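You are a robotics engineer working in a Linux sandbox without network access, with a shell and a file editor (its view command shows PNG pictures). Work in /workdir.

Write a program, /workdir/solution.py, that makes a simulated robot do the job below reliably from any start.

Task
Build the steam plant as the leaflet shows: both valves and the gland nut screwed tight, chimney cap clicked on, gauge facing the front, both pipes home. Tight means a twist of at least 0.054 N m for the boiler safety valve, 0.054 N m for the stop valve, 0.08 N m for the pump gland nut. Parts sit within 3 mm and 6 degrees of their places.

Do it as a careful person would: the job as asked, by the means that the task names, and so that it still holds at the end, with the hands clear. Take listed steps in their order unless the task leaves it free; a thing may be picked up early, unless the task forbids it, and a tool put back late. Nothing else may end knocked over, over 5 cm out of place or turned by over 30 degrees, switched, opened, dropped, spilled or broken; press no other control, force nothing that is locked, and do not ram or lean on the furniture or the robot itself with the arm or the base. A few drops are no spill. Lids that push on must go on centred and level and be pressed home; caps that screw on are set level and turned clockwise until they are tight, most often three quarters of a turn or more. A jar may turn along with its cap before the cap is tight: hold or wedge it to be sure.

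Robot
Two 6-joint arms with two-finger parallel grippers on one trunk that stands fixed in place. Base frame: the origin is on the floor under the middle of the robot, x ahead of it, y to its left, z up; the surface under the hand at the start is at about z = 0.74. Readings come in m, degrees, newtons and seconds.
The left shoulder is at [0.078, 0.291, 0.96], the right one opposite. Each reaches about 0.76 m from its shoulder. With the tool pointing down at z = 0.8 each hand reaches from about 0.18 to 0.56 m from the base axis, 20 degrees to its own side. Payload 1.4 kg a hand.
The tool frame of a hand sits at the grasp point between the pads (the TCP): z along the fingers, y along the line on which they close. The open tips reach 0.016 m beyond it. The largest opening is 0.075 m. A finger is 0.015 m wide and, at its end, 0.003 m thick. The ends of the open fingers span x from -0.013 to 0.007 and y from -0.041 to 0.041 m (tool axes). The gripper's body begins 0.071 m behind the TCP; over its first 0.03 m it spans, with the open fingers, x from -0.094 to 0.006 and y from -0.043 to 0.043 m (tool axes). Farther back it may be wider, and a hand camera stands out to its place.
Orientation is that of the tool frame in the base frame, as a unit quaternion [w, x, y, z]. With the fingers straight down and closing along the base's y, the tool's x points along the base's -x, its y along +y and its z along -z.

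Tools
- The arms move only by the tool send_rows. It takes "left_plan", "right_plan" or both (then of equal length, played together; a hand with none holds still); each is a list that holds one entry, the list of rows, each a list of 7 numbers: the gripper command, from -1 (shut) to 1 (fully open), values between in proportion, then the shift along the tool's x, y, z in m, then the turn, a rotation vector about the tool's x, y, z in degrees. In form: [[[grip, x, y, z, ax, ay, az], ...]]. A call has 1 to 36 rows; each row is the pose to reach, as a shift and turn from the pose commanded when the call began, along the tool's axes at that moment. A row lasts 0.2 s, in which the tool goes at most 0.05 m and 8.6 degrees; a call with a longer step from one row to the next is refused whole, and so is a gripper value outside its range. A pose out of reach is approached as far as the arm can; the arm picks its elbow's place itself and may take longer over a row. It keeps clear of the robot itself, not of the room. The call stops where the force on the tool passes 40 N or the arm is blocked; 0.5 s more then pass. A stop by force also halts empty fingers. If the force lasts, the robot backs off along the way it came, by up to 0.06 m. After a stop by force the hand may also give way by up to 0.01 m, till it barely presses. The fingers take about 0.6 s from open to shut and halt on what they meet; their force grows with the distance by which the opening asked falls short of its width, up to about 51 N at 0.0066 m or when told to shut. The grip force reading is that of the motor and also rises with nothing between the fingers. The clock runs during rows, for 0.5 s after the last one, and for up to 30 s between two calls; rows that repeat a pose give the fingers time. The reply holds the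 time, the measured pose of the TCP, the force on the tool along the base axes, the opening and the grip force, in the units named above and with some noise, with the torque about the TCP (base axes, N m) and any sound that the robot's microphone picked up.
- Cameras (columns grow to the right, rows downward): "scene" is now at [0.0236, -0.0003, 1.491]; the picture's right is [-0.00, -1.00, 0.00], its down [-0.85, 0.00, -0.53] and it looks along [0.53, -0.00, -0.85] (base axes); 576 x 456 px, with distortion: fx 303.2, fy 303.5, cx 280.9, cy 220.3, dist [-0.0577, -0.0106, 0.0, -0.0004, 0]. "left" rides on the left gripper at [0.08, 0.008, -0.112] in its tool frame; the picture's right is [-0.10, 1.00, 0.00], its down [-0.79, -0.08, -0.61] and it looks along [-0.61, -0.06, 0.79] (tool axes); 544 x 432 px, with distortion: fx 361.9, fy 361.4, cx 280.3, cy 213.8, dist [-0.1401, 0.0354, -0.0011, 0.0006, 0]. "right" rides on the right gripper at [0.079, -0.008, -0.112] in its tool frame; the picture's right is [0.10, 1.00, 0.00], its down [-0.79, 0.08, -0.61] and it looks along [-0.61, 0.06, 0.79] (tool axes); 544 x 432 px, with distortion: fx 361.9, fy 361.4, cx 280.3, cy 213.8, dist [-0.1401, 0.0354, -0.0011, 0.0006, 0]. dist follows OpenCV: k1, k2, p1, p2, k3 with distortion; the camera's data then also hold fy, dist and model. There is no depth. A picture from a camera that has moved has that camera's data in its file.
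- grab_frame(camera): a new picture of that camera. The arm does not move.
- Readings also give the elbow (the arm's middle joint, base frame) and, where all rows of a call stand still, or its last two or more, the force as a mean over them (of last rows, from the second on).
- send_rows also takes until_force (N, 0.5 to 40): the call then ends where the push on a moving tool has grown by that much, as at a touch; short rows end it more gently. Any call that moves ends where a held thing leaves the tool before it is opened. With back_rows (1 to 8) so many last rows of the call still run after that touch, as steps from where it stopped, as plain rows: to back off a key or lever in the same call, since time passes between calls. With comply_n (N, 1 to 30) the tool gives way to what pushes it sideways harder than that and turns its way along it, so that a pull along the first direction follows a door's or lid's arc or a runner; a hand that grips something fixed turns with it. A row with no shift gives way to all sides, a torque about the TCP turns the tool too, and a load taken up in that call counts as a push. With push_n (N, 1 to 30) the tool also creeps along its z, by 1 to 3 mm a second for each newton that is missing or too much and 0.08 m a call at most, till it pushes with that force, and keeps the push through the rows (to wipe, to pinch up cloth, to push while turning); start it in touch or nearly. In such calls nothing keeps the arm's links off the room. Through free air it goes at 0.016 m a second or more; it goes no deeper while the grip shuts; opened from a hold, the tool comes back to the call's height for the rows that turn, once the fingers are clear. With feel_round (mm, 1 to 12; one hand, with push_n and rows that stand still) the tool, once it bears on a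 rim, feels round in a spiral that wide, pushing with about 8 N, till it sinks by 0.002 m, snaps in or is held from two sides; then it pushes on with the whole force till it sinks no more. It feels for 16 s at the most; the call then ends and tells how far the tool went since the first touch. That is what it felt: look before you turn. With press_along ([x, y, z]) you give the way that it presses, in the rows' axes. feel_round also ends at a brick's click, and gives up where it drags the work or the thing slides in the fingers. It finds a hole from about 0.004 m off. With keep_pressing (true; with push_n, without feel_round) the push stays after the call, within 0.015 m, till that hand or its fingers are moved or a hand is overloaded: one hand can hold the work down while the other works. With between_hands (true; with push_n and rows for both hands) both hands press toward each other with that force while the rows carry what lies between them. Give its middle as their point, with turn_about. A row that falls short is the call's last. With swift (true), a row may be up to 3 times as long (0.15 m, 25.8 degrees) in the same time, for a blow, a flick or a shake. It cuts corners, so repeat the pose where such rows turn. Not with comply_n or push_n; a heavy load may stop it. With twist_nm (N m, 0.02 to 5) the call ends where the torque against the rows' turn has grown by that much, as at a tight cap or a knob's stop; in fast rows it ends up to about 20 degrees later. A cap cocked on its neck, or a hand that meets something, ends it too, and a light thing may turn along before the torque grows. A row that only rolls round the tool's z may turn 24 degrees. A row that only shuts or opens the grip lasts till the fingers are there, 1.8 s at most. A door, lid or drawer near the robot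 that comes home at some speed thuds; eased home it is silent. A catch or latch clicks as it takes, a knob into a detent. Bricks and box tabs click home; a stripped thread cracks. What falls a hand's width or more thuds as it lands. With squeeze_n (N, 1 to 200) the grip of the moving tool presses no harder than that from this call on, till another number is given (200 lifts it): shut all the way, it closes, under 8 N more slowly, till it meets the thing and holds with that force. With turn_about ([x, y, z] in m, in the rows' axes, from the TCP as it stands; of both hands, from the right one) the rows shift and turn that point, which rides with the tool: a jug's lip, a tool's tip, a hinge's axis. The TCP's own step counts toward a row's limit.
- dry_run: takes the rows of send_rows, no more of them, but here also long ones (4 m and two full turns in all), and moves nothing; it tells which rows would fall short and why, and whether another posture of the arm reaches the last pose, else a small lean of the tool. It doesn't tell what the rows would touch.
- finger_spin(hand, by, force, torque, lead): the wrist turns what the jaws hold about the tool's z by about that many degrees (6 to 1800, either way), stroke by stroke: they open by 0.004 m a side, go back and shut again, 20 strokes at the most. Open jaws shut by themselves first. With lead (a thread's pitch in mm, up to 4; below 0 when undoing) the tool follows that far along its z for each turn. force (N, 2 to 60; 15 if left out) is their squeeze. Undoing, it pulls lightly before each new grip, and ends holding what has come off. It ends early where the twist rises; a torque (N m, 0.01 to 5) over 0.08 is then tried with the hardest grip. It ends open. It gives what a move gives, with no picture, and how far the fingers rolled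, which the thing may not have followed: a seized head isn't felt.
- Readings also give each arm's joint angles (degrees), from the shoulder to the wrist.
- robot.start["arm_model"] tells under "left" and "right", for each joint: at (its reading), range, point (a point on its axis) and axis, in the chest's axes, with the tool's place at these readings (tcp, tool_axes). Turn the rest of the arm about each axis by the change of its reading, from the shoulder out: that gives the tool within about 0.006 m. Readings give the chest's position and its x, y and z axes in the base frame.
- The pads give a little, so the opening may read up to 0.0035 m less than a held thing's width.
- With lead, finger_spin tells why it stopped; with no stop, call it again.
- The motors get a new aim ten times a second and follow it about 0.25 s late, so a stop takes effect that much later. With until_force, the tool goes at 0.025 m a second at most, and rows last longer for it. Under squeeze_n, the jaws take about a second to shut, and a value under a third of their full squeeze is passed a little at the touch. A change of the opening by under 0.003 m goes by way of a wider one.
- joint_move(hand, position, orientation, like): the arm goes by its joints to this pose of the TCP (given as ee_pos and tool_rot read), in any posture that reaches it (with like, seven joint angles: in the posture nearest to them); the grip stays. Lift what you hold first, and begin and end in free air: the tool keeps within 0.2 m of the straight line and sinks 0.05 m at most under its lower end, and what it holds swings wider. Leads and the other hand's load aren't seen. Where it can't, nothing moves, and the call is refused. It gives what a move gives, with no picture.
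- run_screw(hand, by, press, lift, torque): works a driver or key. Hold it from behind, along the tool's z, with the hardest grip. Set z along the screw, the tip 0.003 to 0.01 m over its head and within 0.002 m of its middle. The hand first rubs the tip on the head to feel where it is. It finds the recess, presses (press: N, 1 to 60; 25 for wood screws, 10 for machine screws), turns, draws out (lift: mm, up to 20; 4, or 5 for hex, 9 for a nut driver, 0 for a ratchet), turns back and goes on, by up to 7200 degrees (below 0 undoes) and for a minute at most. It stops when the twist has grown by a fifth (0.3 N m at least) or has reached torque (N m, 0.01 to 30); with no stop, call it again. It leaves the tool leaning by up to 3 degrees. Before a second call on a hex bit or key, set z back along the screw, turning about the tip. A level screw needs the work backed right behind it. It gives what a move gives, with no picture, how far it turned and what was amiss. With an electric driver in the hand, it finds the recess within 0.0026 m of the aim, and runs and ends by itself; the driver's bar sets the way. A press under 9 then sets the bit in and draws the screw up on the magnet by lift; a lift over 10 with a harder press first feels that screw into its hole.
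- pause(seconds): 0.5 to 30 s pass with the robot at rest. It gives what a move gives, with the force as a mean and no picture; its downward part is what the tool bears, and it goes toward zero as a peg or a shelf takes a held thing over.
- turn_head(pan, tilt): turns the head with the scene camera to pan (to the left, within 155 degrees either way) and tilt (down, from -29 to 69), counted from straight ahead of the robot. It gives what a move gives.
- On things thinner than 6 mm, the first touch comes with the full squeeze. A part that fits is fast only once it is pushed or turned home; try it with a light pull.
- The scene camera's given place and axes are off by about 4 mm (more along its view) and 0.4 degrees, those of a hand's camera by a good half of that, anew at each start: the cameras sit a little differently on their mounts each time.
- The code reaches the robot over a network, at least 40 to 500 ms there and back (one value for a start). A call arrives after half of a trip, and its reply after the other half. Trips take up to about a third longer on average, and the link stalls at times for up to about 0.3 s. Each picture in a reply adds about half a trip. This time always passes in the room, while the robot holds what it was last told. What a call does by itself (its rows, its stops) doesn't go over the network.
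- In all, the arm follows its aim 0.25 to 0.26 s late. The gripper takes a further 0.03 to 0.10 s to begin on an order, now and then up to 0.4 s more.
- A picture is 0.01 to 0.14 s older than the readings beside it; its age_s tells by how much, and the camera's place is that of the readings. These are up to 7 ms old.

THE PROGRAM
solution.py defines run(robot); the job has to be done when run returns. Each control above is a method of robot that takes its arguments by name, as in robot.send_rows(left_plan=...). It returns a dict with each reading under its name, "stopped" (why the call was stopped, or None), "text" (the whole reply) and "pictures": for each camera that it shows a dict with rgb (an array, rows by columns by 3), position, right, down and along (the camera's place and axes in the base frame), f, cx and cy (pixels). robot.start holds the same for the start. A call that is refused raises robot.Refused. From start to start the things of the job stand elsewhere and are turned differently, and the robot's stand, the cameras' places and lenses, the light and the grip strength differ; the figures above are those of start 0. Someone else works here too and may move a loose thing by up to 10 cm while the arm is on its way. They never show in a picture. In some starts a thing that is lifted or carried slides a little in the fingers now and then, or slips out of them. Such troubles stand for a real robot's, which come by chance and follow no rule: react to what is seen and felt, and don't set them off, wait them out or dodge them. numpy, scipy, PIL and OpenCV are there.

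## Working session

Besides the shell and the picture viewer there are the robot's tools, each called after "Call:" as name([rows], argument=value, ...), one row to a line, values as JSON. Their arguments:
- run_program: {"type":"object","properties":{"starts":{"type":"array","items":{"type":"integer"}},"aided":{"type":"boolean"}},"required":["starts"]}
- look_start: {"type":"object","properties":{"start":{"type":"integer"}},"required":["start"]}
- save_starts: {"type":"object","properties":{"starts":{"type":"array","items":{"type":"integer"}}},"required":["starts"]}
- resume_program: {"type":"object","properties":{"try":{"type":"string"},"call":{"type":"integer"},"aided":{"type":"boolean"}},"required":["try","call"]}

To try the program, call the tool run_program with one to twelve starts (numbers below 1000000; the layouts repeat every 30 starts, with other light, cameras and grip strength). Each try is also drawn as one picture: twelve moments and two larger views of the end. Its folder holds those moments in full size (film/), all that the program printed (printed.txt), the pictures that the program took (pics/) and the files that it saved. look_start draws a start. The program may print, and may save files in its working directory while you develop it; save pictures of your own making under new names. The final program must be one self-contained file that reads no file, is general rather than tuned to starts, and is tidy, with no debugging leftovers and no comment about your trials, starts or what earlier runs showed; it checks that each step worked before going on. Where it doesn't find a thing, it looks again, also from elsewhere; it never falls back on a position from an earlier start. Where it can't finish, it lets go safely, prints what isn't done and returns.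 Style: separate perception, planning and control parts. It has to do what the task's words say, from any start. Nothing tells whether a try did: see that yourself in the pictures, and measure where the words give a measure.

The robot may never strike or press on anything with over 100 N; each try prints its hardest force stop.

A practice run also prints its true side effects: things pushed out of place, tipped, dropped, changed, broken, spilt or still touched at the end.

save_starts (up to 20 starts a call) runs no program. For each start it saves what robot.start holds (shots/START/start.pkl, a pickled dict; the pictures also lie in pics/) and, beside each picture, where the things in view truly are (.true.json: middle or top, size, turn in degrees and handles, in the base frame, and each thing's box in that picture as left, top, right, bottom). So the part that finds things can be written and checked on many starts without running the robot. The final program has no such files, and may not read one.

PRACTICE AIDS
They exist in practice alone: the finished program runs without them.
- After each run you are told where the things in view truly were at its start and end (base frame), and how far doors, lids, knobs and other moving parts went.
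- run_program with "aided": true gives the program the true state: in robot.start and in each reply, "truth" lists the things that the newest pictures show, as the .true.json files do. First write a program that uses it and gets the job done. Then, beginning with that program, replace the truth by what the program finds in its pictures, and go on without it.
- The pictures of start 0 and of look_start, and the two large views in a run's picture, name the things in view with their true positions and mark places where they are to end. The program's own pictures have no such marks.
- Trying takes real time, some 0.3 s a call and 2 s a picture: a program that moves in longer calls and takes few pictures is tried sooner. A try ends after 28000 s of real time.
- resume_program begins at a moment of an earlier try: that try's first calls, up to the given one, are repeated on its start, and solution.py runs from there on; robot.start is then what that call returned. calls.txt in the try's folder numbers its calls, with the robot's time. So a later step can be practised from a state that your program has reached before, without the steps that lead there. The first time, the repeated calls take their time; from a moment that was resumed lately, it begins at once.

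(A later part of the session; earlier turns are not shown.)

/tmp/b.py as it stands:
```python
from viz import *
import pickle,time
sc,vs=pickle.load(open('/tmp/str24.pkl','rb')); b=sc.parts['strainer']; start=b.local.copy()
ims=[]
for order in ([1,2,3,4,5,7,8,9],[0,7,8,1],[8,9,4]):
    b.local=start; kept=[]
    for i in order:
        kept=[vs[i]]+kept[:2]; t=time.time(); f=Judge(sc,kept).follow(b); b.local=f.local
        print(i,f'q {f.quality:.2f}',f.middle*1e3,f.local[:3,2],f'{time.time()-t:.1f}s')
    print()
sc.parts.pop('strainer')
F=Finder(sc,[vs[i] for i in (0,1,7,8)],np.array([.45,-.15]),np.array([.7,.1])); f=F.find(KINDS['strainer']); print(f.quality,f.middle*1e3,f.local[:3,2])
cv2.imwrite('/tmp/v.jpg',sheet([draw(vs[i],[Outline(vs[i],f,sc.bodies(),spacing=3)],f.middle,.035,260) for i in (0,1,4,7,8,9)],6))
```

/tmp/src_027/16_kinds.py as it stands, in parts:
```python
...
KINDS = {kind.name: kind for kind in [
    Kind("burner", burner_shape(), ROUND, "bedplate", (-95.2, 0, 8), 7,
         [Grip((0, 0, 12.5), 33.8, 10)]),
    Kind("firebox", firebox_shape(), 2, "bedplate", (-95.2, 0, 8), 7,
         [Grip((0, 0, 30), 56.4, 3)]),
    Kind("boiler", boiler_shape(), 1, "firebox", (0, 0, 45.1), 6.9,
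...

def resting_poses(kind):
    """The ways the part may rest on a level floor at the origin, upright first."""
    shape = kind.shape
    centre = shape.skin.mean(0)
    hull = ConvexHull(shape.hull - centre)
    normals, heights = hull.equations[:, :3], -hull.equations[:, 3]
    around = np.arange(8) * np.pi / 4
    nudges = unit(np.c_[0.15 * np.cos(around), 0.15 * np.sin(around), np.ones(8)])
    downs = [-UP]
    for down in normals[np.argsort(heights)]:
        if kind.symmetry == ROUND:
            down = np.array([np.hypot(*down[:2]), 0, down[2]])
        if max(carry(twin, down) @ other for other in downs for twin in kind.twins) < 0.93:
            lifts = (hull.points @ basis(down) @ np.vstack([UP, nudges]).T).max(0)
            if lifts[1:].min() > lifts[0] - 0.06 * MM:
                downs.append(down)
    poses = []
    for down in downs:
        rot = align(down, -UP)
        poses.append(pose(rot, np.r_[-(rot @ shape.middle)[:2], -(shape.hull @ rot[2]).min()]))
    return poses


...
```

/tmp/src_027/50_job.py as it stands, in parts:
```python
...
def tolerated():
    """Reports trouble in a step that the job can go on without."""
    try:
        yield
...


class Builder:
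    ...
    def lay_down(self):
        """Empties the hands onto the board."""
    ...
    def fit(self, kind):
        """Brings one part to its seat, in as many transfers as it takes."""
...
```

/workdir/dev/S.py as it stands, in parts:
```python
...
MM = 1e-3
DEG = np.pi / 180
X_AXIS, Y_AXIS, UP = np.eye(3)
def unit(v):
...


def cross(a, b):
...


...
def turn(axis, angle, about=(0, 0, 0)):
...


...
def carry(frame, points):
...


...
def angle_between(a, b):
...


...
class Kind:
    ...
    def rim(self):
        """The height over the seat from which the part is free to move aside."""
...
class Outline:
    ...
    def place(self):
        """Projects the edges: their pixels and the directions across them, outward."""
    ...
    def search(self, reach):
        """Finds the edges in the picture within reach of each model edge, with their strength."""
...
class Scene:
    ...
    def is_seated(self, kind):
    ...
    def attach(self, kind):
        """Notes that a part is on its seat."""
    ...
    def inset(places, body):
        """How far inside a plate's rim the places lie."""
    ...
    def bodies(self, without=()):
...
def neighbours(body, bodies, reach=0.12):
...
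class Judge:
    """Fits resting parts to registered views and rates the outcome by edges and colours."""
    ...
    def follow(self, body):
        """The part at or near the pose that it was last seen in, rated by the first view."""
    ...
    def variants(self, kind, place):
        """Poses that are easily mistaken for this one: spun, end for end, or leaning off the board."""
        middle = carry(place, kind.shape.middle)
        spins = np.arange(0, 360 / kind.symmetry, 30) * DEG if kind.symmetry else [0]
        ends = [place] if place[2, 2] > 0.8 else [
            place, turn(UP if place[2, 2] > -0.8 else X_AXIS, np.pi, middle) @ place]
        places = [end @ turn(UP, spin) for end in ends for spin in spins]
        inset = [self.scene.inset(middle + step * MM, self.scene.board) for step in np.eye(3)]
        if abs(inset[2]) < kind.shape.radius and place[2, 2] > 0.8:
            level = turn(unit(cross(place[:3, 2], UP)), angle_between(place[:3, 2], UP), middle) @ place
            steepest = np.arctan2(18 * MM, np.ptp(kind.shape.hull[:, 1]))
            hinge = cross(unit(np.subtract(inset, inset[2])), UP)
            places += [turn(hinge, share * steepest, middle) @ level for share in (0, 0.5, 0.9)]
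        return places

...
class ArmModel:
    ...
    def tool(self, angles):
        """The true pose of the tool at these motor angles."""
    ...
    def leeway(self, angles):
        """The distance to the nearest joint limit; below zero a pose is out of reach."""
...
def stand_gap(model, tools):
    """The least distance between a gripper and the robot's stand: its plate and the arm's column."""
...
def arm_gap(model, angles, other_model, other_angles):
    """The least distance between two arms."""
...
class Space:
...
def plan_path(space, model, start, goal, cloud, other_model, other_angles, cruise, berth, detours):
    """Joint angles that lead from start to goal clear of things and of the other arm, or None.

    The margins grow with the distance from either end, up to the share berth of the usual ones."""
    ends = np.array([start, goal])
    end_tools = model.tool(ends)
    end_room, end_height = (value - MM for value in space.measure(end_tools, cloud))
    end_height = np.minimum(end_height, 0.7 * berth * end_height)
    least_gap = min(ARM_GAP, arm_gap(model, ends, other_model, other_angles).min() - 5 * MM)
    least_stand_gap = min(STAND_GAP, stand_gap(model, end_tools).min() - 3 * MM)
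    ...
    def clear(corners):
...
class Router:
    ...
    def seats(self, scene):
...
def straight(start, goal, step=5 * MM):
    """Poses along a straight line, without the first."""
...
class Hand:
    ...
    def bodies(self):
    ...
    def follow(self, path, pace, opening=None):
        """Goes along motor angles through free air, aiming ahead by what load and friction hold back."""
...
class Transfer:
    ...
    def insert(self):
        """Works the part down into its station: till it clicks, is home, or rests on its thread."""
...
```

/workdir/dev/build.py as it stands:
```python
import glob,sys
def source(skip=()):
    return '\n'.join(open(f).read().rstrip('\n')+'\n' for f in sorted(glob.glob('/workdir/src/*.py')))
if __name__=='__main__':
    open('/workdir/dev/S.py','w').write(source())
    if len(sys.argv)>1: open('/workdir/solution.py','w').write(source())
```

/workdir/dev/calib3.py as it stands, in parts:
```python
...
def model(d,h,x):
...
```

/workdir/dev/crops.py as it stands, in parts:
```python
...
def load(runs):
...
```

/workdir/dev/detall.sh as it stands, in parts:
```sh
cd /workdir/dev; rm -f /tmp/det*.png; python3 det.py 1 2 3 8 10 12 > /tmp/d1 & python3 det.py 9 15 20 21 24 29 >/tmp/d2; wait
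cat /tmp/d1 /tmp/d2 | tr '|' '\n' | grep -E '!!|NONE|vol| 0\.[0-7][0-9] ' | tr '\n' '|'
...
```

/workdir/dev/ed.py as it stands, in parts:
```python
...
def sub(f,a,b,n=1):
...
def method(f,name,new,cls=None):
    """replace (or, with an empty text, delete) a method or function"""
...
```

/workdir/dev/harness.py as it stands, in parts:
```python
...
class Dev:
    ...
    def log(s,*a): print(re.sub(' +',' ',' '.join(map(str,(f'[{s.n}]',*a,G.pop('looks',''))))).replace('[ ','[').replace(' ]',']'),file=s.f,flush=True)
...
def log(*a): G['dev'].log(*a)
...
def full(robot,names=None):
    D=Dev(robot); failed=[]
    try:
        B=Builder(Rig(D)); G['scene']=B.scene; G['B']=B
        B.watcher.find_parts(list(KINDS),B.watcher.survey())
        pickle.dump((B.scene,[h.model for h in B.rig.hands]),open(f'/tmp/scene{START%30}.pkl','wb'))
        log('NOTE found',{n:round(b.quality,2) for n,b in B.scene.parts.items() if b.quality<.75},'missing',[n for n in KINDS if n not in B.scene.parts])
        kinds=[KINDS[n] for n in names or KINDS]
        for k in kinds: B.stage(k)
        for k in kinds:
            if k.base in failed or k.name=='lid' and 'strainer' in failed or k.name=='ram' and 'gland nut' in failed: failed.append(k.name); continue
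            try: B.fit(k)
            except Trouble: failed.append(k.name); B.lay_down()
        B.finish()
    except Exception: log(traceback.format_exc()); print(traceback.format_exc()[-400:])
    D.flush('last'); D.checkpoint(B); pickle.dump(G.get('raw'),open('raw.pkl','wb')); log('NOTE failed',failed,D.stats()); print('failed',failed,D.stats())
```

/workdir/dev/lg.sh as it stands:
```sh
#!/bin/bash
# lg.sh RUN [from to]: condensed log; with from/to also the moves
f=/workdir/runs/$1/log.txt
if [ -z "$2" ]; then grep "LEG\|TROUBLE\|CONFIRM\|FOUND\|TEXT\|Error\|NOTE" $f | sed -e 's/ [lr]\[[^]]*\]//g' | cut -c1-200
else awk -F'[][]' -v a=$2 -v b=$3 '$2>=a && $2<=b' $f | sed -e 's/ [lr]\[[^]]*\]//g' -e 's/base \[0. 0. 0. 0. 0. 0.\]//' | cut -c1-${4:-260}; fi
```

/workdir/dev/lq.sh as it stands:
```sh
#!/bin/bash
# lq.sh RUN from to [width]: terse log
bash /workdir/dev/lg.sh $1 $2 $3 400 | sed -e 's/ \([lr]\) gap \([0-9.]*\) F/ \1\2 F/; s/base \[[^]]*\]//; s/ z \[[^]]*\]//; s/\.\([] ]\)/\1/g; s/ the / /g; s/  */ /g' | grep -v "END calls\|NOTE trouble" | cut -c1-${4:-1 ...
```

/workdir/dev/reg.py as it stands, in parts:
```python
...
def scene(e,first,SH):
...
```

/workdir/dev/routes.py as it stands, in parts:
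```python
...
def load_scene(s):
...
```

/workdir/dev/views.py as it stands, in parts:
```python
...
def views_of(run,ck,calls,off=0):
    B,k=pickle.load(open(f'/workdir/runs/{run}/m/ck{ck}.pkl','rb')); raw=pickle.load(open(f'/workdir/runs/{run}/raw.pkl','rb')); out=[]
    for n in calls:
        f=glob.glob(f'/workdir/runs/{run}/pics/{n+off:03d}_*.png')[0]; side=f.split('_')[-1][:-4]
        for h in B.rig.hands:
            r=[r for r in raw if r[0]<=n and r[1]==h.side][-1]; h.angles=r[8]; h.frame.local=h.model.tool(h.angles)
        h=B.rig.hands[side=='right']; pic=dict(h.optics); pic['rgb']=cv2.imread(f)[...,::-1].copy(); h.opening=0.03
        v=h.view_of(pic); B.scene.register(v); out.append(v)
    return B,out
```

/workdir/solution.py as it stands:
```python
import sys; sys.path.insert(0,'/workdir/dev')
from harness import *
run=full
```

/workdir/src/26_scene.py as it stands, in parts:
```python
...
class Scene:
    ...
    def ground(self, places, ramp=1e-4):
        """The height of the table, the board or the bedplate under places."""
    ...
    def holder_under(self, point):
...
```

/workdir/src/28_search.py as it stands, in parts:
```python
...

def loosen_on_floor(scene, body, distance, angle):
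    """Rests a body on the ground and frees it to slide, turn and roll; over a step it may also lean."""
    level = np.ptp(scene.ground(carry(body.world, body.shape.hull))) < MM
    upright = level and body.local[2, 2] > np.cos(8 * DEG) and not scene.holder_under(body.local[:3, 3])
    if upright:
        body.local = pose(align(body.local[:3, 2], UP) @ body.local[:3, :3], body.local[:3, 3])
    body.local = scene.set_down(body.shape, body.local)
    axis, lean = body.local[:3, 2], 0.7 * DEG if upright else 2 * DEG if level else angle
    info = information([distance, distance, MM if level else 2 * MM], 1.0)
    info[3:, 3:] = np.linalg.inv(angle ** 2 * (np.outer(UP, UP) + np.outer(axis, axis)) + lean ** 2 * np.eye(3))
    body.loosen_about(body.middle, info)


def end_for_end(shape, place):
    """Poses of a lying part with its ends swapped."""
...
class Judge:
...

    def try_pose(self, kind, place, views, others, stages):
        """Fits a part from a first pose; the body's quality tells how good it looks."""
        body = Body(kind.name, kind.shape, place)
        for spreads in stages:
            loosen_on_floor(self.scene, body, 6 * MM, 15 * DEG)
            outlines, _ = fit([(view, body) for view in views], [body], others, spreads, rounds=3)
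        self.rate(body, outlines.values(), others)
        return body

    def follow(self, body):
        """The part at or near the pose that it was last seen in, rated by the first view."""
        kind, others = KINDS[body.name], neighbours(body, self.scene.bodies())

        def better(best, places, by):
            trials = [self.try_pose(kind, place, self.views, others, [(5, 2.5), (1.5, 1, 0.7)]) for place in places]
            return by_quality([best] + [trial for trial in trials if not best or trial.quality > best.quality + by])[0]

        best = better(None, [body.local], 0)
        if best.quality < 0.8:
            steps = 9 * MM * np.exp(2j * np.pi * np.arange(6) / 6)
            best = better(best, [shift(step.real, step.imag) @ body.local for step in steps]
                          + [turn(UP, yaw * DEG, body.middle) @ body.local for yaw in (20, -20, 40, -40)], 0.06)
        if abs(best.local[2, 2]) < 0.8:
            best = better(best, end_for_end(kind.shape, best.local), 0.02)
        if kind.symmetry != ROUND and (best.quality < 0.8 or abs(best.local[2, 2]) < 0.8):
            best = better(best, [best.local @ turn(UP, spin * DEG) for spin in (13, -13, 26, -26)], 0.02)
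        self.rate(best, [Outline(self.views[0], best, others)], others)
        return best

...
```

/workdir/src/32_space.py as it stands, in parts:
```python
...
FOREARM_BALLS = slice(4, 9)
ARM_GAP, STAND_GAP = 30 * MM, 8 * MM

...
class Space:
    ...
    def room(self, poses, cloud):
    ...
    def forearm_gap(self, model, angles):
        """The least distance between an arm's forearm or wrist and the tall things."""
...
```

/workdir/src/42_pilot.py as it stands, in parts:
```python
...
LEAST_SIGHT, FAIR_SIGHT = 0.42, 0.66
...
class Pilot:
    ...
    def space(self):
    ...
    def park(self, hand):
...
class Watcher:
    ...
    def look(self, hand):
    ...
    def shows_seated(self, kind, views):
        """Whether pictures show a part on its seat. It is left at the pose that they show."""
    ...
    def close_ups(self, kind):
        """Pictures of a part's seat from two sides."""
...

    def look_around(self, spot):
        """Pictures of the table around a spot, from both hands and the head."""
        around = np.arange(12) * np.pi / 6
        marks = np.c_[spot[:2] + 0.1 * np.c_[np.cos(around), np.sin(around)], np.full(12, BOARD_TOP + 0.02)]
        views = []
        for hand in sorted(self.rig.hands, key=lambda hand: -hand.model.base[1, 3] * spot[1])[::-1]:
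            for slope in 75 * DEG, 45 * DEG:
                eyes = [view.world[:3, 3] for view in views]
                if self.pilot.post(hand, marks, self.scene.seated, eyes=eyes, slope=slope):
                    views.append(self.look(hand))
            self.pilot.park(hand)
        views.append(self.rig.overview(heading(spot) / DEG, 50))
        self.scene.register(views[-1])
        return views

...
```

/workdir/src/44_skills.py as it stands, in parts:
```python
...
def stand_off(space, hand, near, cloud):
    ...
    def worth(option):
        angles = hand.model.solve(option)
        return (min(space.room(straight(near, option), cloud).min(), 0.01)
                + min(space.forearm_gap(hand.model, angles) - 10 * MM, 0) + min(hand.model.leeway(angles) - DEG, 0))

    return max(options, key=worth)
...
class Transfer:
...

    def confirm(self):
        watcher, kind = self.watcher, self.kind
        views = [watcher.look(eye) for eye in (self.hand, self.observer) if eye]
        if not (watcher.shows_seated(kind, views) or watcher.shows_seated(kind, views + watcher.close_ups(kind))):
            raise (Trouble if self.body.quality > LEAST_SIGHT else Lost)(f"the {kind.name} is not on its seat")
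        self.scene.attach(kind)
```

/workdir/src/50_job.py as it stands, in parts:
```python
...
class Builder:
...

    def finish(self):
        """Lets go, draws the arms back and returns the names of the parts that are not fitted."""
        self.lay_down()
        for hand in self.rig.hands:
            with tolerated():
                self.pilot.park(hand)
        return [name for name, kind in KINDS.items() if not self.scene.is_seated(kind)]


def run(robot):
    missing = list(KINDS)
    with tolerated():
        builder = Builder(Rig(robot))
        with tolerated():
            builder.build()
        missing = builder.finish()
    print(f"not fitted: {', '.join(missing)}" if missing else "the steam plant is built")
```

View /tmp/v.jpg

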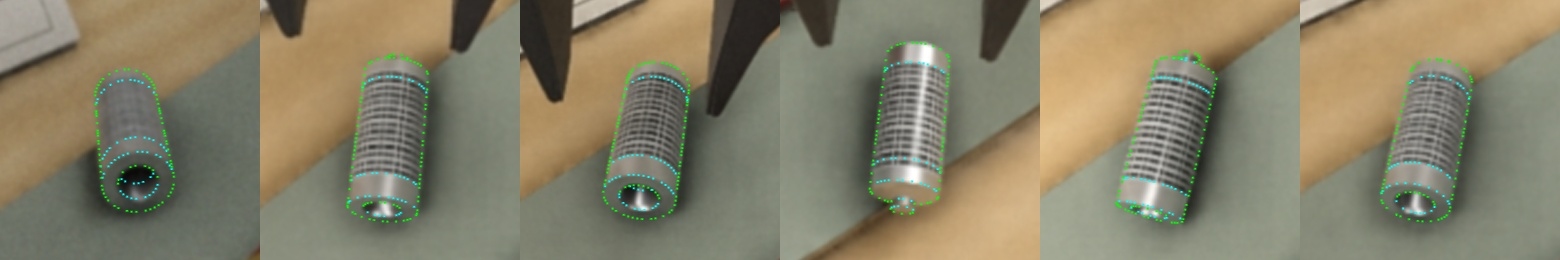

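```bash
cd /workdir && cat > /tmp/e.py <<'E'
import sys; sys.path.insert(0,'/workdir/dev')
from ed import *
sub('28_search.py','''def loosen_on_floor(scene, body, distance, angle):
    """Rests a body on the ground and frees it to slide, turn and roll; over a step it may also lean."""
''','''def loosen_on_floor(scene, body, lean, distance=6 * MM, angle=15 * DEG):
    """Rests a body on the ground and frees it to slide, turn and roll; over a step it may also lean."""
''')
sub('28_search.py','2 * DEG if level else angle','2 * DEG if level else lean')
sub('28_search.py','views, others, stages):','views, others, stages, lean=15 * DEG):')
sub('28_search.py','body, 6 * MM, 15 * DEG)','body, lean)')
sub('28_search.py','[(5, 2.5), (1.5, 1, 0.7)]) for place in places]','[(5, 2.5), (1.5, 1, 0.7)], 3 * DEG)\n                      for place in places]')
sub('28_search.py','end_for_end(kind.shape, best.local), 0.02)','end_for_end(kind.shape, best.local) + end_for_end(kind.shape, body.local), 0.02)')
E
python3 /tmp/e.py && python3 dev/build.py && dev/py /tmp/b.py; cat dev/detall.sh; cat dev/routes.py
```

```text
1 q 0.87 [567.28 -21.18 758.87] [ 0.74 -0.67 -0.04] 0.2s
2 q 0.87 [567.85 -21.2  757.87] [ 0.74 -0.67 -0.03] 0.4s
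3 q 0.84 [566.51 -21.01 760.46] [ 0.75 -0.65 -0.11] 0.6s
4 q 0.81 [563.67 -18.87 761.66] [-0.76  0.62  0.21] 1.0s
5 q 0.88 [567.25 -21.16 758.69] [ 0.74 -0.67 -0.02] 0.6s
7 q 0.87 [568.14 -21.47 757.62] [ 0.74 -0.67 -0.02] 0.5s
8 q 0.85 [568.27 -21.28 757.5 ] [ 0.74 -0.67 -0.02] 0.5s
9 q 0.90 [568.34 -21.24 757.49] [ 0.74 -0.67 -0.01] 0.5s

0 q 0.58 [566.57 -19.76 759.04] [ 0.74 -0.67 -0.02] 0.4s
7 q 0.89 [568.26 -21.32 757.6 ] [ 0.74 -0.67 -0.01] 0.7s
8 q 0.82 [568.29 -21.27 757.64] [ 0.74 -0.67 -0.01] 1.0s
1 q 0.83 [568.26 -21.24 757.69] [ 0.74 -0.67 -0.02] 0.6s

8 q 0.85 [568.07 -21.5  758.4 ] [ 0.73 -0.68  0.01] 0.3s
9 q 0.92 [568.19 -21.27 757.81] [ 0.74 -0.67 -0.01] 0.4s
4 q 0.86 [567.81 -21.26 758.17] [ 0.74 -0.67 -0.02] 0.5s

0.7977423000073209 [568.23 -21.31 757.76] [ 0.74 -0.67 -0.01]
cd /workdir/dev; rm -f /tmp/det*.png; python3 det.py 1 2 3 8 10 12 > /tmp/d1 & python3 det.py 9 15 20 21 24 29 >/tmp/d2; wait
cat /tmp/d1 /tmp/d2 | tr '|' '\n' | grep -E '!!|NONE|vol| 0\.[0-7][0-9] ' | tr '\n' '|'
python3 - <<'F'
import cv2,glob
from crops import sheet
t=[]
for f in sorted(glob.glob('/tmp/det*.png')):
    im=cv2.imread(f); t+=[im[y:y+200,x:x+200] for y in range(0,im.shape[0],200) for x in range(0,1600,200) if im[y:y+200,x:x+200].any()]
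cv2.imwrite('/tmp/a.png',sheet(t,8))
F
from det import *
from types import SimpleNamespace as NS
def desc(T): z=T[:3,2]; return f"{np.arccos(-z[2])/DEG:.0f}@{heading(z)/DEG:.0f}"
_c=Router.cheapest
def ch(R,st,*a): r=_c(R,st,*a); R.last=(*r,st); return r
Router.cheapest=ch
def load_scene(s):
    sc,ms=pickle.load(open(f'/tmp/scene{s}.pkl','rb'))
    sc.seated=[]
    for n,b in sc.parts.items(): b.shape=KINDS[n].shape
    return sc,[NS(model=m,load=None) for m in ms]
if __name__=='__main__':
  for s in sys.argv[1:]:
    sc,hands=load_scene(s); t0=time.time(); out=f'{s} bed {sc.bedplate.world[:2,3]}:'
    for k in KINDS.values():
        fu=sc.foreseen(k); b=sc.parts[k.name]
        late=Router(fu,hands,k).first_leg(fu.parts[k.name])
        if not late or late.cost>9:
            leg=Router(sc,hands,k).first_leg(b,fu)
            if leg and (not late or leg.cost<late.cost-1.5): b.local=leg.station.place; out+=f' STAGE {k.name} {leg.cost:.0f}<{late.cost if late else 99:.0f}'
    for k in KINDS.values():
        b=sc.parts[k.name]; o=f' | {k.name}'
        for i in range(5):
            R=Router(sc,hands,k); leg=R.first_leg(b)
            if i==0: c=R.last[0]
            if leg is None: o+=' NONE'+str([np.isfinite(x.prices).sum(1).tolist() for x in R.last[2][:4]]); break
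            o+=f" {R.last[0]:.0f}{'LR'[leg.hand is hands[1]]}"+(f"{desc(leg.station.place@leg.put)}" if leg.station.final else 'h' if leg.station.entry else 's'); b.local=leg.station.place
            if leg.station.final: break
        if c>11 or k.well: out+=o
        sc.attach(k)
    print(out,f'{time.time()-t0:.0f}s',flush=True)
```

```bash
cd /workdir && cat > /tmp/c.py <<'E'
from viz import *
import pickle,time
sc,vs=pickle.load(open('/tmp/str24.pkl','rb')); b=sc.parts['strainer']; start=b.local.copy()
def clutter(o):
    if o.rim.sum()<5: return 0
    o.search(5); return float((np.minimum(o.strength,1)*(o.offsets>2))[o.rim].max(1).mean())
rate=Judge.rate
seen=[]
def r2(s,body,outs,others):
    outs=list(outs); rate(s,body,outs,others); c=np.mean([clutter(o) for o in outs]); seen.append((body.quality,c,body.local[:3,2],body.middle*1e3))
Judge.rate=r2
for kept in ([4,3,2],[3,2,1]):
  f=Judge(sc,[vs[i] for i in kept]).follow(b)
  for q,c,a,m in sorted(seen,key=lambda x:-x[0])[:6]: print(f'{q:.2f} {c:.2f}',a,m)
  seen.clear(); print()
E
dev/py /tmp/c.py; (bash dev/detall.sh > /tmp/det.txt 2>&1; cat /tmp/det.txt)
```

```text
0.94 0.27 [ 0.74 -0.67 -0.03] [567.08 -21.   758.96]
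0.93 0.27 [ 0.74 -0.67 -0.02] [567.08 -20.99 759.  ]
0.90 0.24 [ 0.74 -0.67 -0.03] [567.08 -21.   758.96]
0.89 0.33 [-0.76  0.62  0.21] [563.57 -18.8  761.74]
0.85 0.36 [ 0.75 -0.65 -0.11] [567.73 -21.65 759.17]
0.84 0.33 [ 0.76 -0.62 -0.21] [567.17 -21.74 760.65]

0.92 0.32 [ 0.74 -0.67 -0.02] [568.09 -21.3  757.56]
0.91 0.28 [ 0.74 -0.67 -0.02] [568.09 -21.3  757.56]
0.89 0.35 [-0.76  0.62  0.22] [564.82 -19.35 760.23]
0.89 0.29 [ 0.74 -0.67 -0.03] [567.44 -21.13 758.56]
0.88 0.29 [ 0.74 -0.67 -0.02] [567.6  -21.22 758.39]
0.85 0.36 [ 0.75 -0.65 -0.11] [566.61 -21.06 760.4 ]

1 vol 3.6 | strainer 0.89 0.9s !!e4.3 t91/90 y0 |2 vol 3.7 |3 vol 3.5 |8 vol 3.7 | ram 0.66 3.2s !!e2.5 t82/85 y0 | gauge 1.00 1.1s !!e2.0 t82/71 y0 |10 vol 3.8 | gauge 0.99 1.1s !!e1.3 t4/0 y-1 |12 vol 3.8 |9 vol 3.6 |15 vol 3.8 |20 vol 3.5 |21 vol 3.8 | tank 0.79 3.8s !!e4.8 t1/0 y-0 | strainer 0.79 1.2s !!e4.9 t89/90 y0 |24 vol 3.7 |29 vol 4.0 |
```

```bash
cd /workdir && cat > /tmp/e.py <<'E'
import sys; sys.path.insert(0,'/workdir/dev')
from ed import *
method('26_scene.py','imbalance','''
    def imbalance(self, shape, place):
        """How far a part's centre lies beside what it rests on, or would if it leant a little."""
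        points = carry(place, shape.skin)
        heights, places = points[:, 2] - self.ground(points), np.float32(points[:, :2] / MM)
        lowest = heights.argmin()
        if self.holder_under(points[lowest]):
            return 0.0
        resting = (heights - heights[lowest]) / MM < 1.5 + 0.08 * np.linalg.norm(places - places[lowest], axis=1)
        return max(-cv2.pointPolygonTest(cv2.convexHull(places[resting]), places.mean(0).tolist(), True), 0) * MM
''')
E
python3 /tmp/e.py && python3 dev/build.py && dev/py /tmp/b.py | cut -c1-70 | head -9; cd dev; (python3 det.py 8 1 > /tmp/d1 & python3 det.py 21 20 > /tmp/d2; wait; cat /tmp/d1 /tmp/d2| tr '|' '\n' | grep -E '!!|NONE|vol| 0\.[0-7][0-9] ' | tr '\n' '|'); ls /tmp/scene*.pkl | tr '\n' ' '; cd ..; (dev/py routes.py 0 1 2 3 4 5 6 7 8 9 10 11 > /tmp/r1 & dev/py routes.py 12 13 14 15 16 17 18 19 20 21 22 24 29 > /tmp/r2; wait; cat /tmp/r1 /tmp/r2 | cut -c1-260)
```

```text
1 q 0.87 [567.28 -21.18 758.87] [ 0.74 -0.67 -0.04] 0.2s
2 q 0.87 [567.85 -21.2  757.87] [ 0.74 -0.67 -0.03] 0.4s
3 q 0.84 [566.51 -21.01 760.46] [ 0.75 -0.65 -0.11] 0.6s
4 q 0.85 [564.26 -19.04 760.77] [-0.76  0.63  0.19] 1.0s
5 q 0.88 [567.33 -21.2  758.56] [ 0.74 -0.67 -0.02] 1.0s
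7 q 0.88 [568.14 -21.45 757.57] [ 0.74 -0.67 -0.02] 0.6s
8 q 0.86 [568.26 -21.31 757.52] [ 0.74 -0.67 -0.02] 0.6s
9 q 0.89 [568.34 -21.21 757.45] [ 0.74 -0.67 -0.01] 0.5s

8 vol 3.6 | ram 0.86 0.8s !!e2.5 t82/85 y0 | gauge 1.00 1.0s !!e2.0 t82/71 y0 |1 vol 3.5 | strainer 0.89 0.8s !!e4.3 t91/90 y0 |21 vol 3.6 | tank 0.79 3.3s !!e4.8 t1/0 y-0 | strainer 0.79 1.1s !!e4.9 t89/90 y0 |20 vol 3.4 |/tmp/scene0.pkl /tmp/scene1.pkl /tmp/scene10.pkl /tmp/scene11.pkl /tmp/scene12.pkl /tmp/scene13.pkl /tmp/scene14.pkl /tmp/scene15.pkl /tmp/scene16.pkl /tmp/scene17.pkl /tmp/scene18.pkl /tmp/scene19.pkl /tmp/scene2.pkl /tmp/scene20.pkl /tmp/scene21.pkl /tmp/scene22.pkl /tmp/scene24.pkl /tmp/scene29.pkl /tmp/scene3.pkl /tmp/scene4.pkl /tmp/scene5.pkl /tmp/scene6.pkl /tmp/scene7.pkl /tmp/scene8.pkl /tmp/scene9.pkl 0 bed [0.52 0.02]: | strainer 6R30@-0 10s
1 bed [ 0.58 -0.02]: | safety valve 13Ls 6L70@-15 | pump 12Rs 4R30@0 | strainer 16Rs 10Rs 6R30@0 32s
2 bed [0.52 0.07]: | boiler 13Ls 7Ls 4L10@45 | strainer 6R30@0 14s
3 bed [ 0.52 -0.03]: | gauge 14L90@-0 | strainer 5R10@90 12s
4 bed [0.57 0.08]: | safety valve 13Ls 6L50@1 | strainer 6R30@1 15s
5 bed [ 0.57 -0.03]: | strainer 6R30@75 11s
6 bed [0.52 0.02]: | strainer 6R20@15 14s
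7 bed [0.47 0.02]: | strainer 5R10@90 12s
8 bed [0.52 0.17]: | strainer 7L30@-15 | ram 12Ls 5L50@-15 16s
9 bed [0.46 0.07]: | strainer 6R20@0 | ram 12Ls 5R50@45 12s
10 bed [0.57 0.17]: | strainer 11Rs 7L30@-30 13s
11 bed [0.63 0.02]: | strainer 8R30@15 13s
12 bed [0.47 0.07]: | strainer 5R10@74 10s
13 bed [0.52 0.07]: STAGE pump 7<10 | firebox 14Ls 4L30@-15 | strainer 6R30@0 | ram 12Rs 5R50@30 18s
14 bed [0.52 0.02]: | strainer 6R30@0 12s
15 bed [0.47 0.02]: | gauge 18Rh 4L10@-0 | strainer 6R30@30 15s
16 bed [ 0.47 -0.03]: | strainer 6R20@0 15s
17 bed [0.52 0.17]: | burner NONE[[0, 0], [207, 0], [304, 0], [121, 0]] | strainer 8R30@45 | ram 12Rs 5L50@-15 14s
18 bed [ 0.57 -0.03]: | strainer 6R30@-0 11s
19 bed [ 0.57 -0.02]: | strainer 6R20@-15 | ram 12Rs 5R60@30 17s
20 bed [ 0.62 -0.03]: | strainer 6R30@-0 19s
21 bed [0.51 0.12]: | boiler 13Ls 5L50@-15 | strainer 16Ls 9Ls 6L20@-30 37s
22 bed [0.56 0.07]: | strainer 7R30@29 11s
24 bed [0.47 0.07]: STAGE ram 15<19 | strainer 6L30@-15 12s
29 bed [0.52 0.13]: STAGE pump 10<15 | gauge 18Ls 12Lh 4L0@-5 | strainer 6L20@16 | ram 11Rs 5R50@46 31s
```

```bash
cd /workdir && bash dev/lq.sh 027_start17 30 62 170 | grep "NOTE\|LEG\|FOUND\|sight\|TROU" | head; dev/py -c "
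from routes import *
sc,h=load_scene(17); b=sc.parts['burner']; print(b.quality,b.middle,b.local[:3,2], [(o.name,(o.middle-b.middle).round(3)) for o in neighbours(b,sc.bodies(),.05)])
sc,h=load_scene(21); b=sc.parts['tank']; print(b.quality,b.middle,b.local[:3,2],sc.inset(b.middle,sc.board))
"; grep -m2 "sight tank" runs/026_start21/log.txt; grep -n "NOTE found" runs/02[67]*/log.txt | cut -c1-150 | grep -v "found {} missing \[\]"
```

```text
[38] NOTE found {} missing [] 
0.8004017911454796 [0.65 0.34 0.75] [-0.33 -0.02 -0.94] [('chimney', array([-0.06,  0.03,  0.03]))]
1.0005985269195394 [ 0.58 -0.22  0.78] [ 0.01 -0.    1.  ] 0.018863213364431752
[474] sight tank q 1.15 moved [0.3 -1. -0.2] r[0.4 0.3 0.9]
[476] sight tank q 1.08 moved [-0.2 0.1 -0.] r[1.1 -1.3 0.8]
```

```bash
cd /workdir && bash dev/lq.sh 027_start17 38 130 170 | grep "NOTE\|LEG\|FOUND\|sight\|TROU" | head -12; grep "no way" runs/027_start17/log.txt | cut -c1-200; dev/py -c "
import json,glob
for f in glob.glob('/workdir/shots/17/pics/*scene*.true.json')+glob.glob('/workdir/shots/17/*scene*.true.json'):
    d=json.load(open(f)); d=d if isinstance(d,list) else d.get('things',d)
    for t in d:
        if 'burner' in t['name']: print(t)
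" | cut -c1-300; ls runs/027_start17/pics | head -40 | grep png | tr '\n' ' '
```

```text
[38] NOTE found {} missing [] 
[84] FOUND burner [649.45 337.52 749.41] q 0.58 TRUE [0.652, 0.336, 0.753] yaw -65.0 tilt 16 
[84] === LEG burner left final pick 30@-9 put 30@-0 width 34 
[86] sight burner q 1.01 moved [-2.1 -1.7 5.7]
[86] TROUBLE burner lies otherwise than planned TRUE [0.652, 0.336, 0.753] yaw -65.0 tilt 16 
[86] === LEG burner left final pick 31@-27 put 50@-30 width 34 
[88] sight burner q 1.09 moved [0.7 2.2 -0.4]
[90] sight burner q 0.99 moved [1.5 -0.8 -1.2]
[119] === LEG firebox left final pick 0@-136 put 0@-41 width 56 
[121] sight firebox q 1.04 moved [-0.7 0.7 0.6] UNREGISTERED
[123] sight firebox q 0.99 moved [0.2 -0.2 0] UNREGISTERED
[38] NOTE trouble: there is no way to take the burner to its seat 
{'name': 'gas burner', 'centre': [0.652, 0.336, 0.753], 'size': [0.034, 0.034, 0.018], 'yaw': -65.0, 'tilt': 16, 'foot_top_z': [0.738, 0.768], 'box': [273, 184, 284, 194]}
000_left.png 000_right.png 000_scene.png 005_scene.png 007_left.png 010_left.png 012_left.png 015_left.png 017_left.png 020_left.png 022_left.png 026_right.png 029_right.png 031_right.png 034_right.png 036_right.png 039_right.png 041_right.png 045_scene.png 047_scene.png 
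```

```bash
cd /workdir && cat > /tmp/e.py <<'E'
import sys; sys.path.insert(0,'/workdir/dev')
from ed import *
sub('28_search.py','''        if abs(inset[2]) < kind.shape.radius and place[2, 2] > 0.8:
            level = turn(unit(cross(place[:3, 2], UP)), angle_between(place[:3, 2], UP), middle) @ place
''','''        if abs(inset[2]) < kind.shape.radius and ends[-1][2, 2] > 0.8:
            axis = ends[-1][:3, 2]
            level = turn(unit(cross(axis, UP)), angle_between(axis, UP), middle) @ ends[-1]
''')
E
python3 /tmp/e.py; python3 dev/build.py; grep -n "robot's body\|other arm" runs/02[5-7]*/log.txt | cut -c1-30,95-230 | sed 's/approached as far as the arm can//' ; cat > /tmp/a.py <<'E'
import pickle,numpy as np,glob,re
from S import *
np.set_printoptions(precision=1,suppress=True,linewidth=200)
for f in sorted(glob.glob('/workdir/runs/027_start*/log.txt')):
  run=f.split('/')[-2]
  for l in open(f):
    if "robot's body" in l or 'other arm' in l:
        n=int(l[1:l.index(']')]); raw=pickle.load(open(f'/workdir/runs/{run}/raw.pkl','rb')); sc,ms=pickle.load(open(f"/tmp/scene{run.split('start')[1]}.pkl",'rb'))
        r=[r for r in raw if r[0]>=n][0]; m=ms[r[1]=='right']; o=[x for x in raw if x[0]<n and x[1]!=r[1]][-1]; om=ms[r[1]!='right']
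        t=m.tool(r[8]); print(run,n,r[1],r[2],'tcp',t[:3,3]*1e3,'z',t[:3,2]*10,'x',t[:3,0]*10,f'stand {stand_gap(m,t)*1e3:.0f} arm {arm_gap(m,r[8],om,o[8])*1e3:.0f}',r[8]/DEG)
E
dev/py /tmp/a.py
```

```text
runs/026_start10/log.txt:818:[ can: row 4 (row 4: the arm would meet the other arm; short by 0.026 m and 2.0 degrees)'] 
runs/027_start17/log.txt:430:[m can: row 19 (row 19: the arm would meet the other arm; short by 0.005 m and 1.0 degrees)'] 
runs/027_start17/log.txt:432:[ can: row 2 (row 2: the arm would meet the other arm; short by 0.024 m and 3.0 degrees)'] 
runs/027_start18/log.txt:736:[ can: row 4 (row 4: the arm would meet the other arm; short by 0.005 m and 0.0 degrees)'] 
runs/027_start22/log.txt:1112:rm can: row 7 (row 7: the arm would meet the other arm; short by 0.005 m and 0.0 degrees)'] 
runs/027_start29/log.txt:390:[ can: row 2 (row 2: the arm would meet the robot's body; short by 0.022 m and 0.0 degrees)"] 
runs/027_start8/log.txt:23:[41n: row 3 (row 3: the arm would meet the robot's body; short by 0.006 m and 0.0 degrees)"] 
runs/027_start8/log.txt:26:[44n: row 1 (row 1: the arm would meet the robot's body; short by 0.007 m and 0.0 degrees)"] 
runs/027_start8/log.txt:33:[49n: row 3 (row 3: the arm would meet the robot's body; short by 0.015 m and 0.0 degrees)"] 
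027_start17 459 right follow tcp [ 501.9 -203.9  966.2] z [ 0.6  4.9 -8.7] x [-1.1 -8.6 -4.9] stand 305 arm 48 [  6.4  35.3 -29.3 -16.4  29.5  73.1]
027_start17 461 left follow tcp [ 371.3 -121.5  811.6] z [ 1.9 -2.8 -9.4] x [-5.5  7.6 -3.4] stand 122 arm 51 [-52.6  57.4 -32.9 -43.1  -1.6  -1.8]
027_start18 731 left follow tcp [433.6 -42.3 892.3] z [ 4.8 -1.6 -8.6] x [ 0.9  9.9 -1.4] stand 184 arm 36 [-51.2  37.6 -10.5 -54.4  16.1 -46. ]
027_start22 1070 left follow tcp [385.7 -39.6 931.2] z [ 4.7  0.2 -8.8] x [-0.1 10.   0.2] stand 162 arm 30 [-57.7  37.2 -19.5 -36.3  22.  -37.2]
027_start29 400 left follow tcp [330.  187.8 825.5] z [ 7.8 -0.3 -6.3] x [-6.3 -0.1 -7.8] stand -0 arm 84 [ -33.2   -6.    74.4 -117.2   21.9   23. ]
027_start8 41 left follow tcp [295.1 359.6 800.4] z [ 5.1  0.1 -8.6] x [-6.  -7.2 -3.6] stand 2 arm 468 [ 30.7  -5.2  69.  -94.9 -17.5  17.6]
027_start8 44 left follow tcp [295.8 359.1 798.6] z [ 5.1  0.1 -8.6] x [-6.  -7.2 -3.6] stand 2 arm 469 [ 30.5  -4.5  69.1 -95.6 -17.4  17.7]
027_start8 49 left follow tcp [258.5 358.6 864.9] z [ 5.1  0.1 -8.6] x [-6.  -7.2 -3.6] stand -21 arm 426 [ 36.8 -28.3  64.7 -66.1 -20.2  11.7]
```

```bash
cd /workdir && cat > /tmp/e.py <<'E'
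import sys; sys.path.insert(0,'/workdir/dev')
from ed import *
sub('44_skills.py','''        return (min(space.room(straight(near, option), cloud).min(), 0.01)
                + min(space.forearm_gap(hand.model, angles) - 10 * MM, 0) + min(hand.model.leeway(angles) - DEG, 0))
''','''        return sum(min(spare, 0) for spare in (
            space.room(straight(near, option), cloud).min() - 10 * MM, space.forearm_gap(hand.model, angles) - 10 * MM,
            stand_gap(hand.model, option) - STAND_GAP, hand.model.leeway(angles) - DEG))
''')
sub('32_space.py','ARM_GAP, STAND_GAP = 30 * MM, 8 * MM','ARM_GAP, STAND_GAP = 42 * MM, 9 * MM')
sub('16_kinds.py','''def resting_poses(''','''ENCLOSED = ("burner", "strainer")
TOPMOST = ("gauge", "lid", "ram", "wide pipe", "narrow pipe")


def resting_poses(''')
sub('16_kinds.py',''']}


ENCLOSED''',''']}
ENCLOSED''')
sub('42_pilot.py','''    def look_around(self, spot):''','''    def confirm(self, kind, views):
        """Notes a part as seated if these pictures, or else close-ups, show it so."""
        if self.shows_seated(kind, views) or self.shows_seated(kind, views + self.close_ups(kind)):
            self.scene.attach(kind)
        return self.scene.is_seated(kind)

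    def review(self):
        """Checks that the parts which can be seen are still on their seats."""
        kinds = [kind for name, kind in KINDS.items() if name not in ENCLOSED and self.scene.is_seated(kind)]
        views = [view for kind in kinds if kind.name in ("boiler", "pump") for view in self.close_ups(kind)]
        for kind in kinds:
            self.confirm(kind, views)

    def look_around(self, spot):''')
method('44_skills.py','confirm','''
    def confirm(self):
        watcher, kind = self.watcher, self.kind
        if not watcher.confirm(kind, [watcher.look(eye) for eye in (self.hand, self.observer) if eye]):
            raise (Trouble if self.body.quality > LEAST_SIGHT else Lost)(f"the {kind.name} is not on its seat")
''')
method('50_job.py','finish','''
    def finish(self):
        """Lets go, looks the plant over, draws the arms back and returns the parts that are not fitted."""
        self.lay_down()
        self.watcher.review()
        if all(name in TOPMOST for name in self.missing()):
            with tolerated():
                for name in self.missing():
                    self.fit(KINDS[name])
            self.lay_down()
        for hand in self.rig.hands:
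            with tolerated():
                self.pilot.park(hand)
        return self.missing()

    def missing(self):
        return [name for name, kind in KINDS.items() if not self.scene.is_seated(kind)]
''')
sub('/workdir/dev/harness.py','        B.finish()\n',"        log('NOTE missing',B.finish())\n")
E
python3 /tmp/e.py; python3 dev/build.py; dev/py -c "import harness"; sed -i "s/found {} missing \\\\\[\\\\\]/found {} missing \\\\[\\\\]\\\\|NOTE missing \\\\[\\\\]/" dev/pb.sh; cat dev/pb.sh | cut -c1-250
```

```text
#!/bin/bash
# pb.sh RUN...: problems only
for r in "$@"; do for d in /workdir/runs/$r; do echo "## $(basename $d): $(grep "NOTE\|TEXT\|Error" $d/log.txt | grep -v "heard: snap'\]\|found {} missing \[\]\|NOTE missing \[\]" | sed -e 's/ [lr]\[[^]]*\]//g' -e 's/NOTE //; s/trouble: //; s/the //g
```

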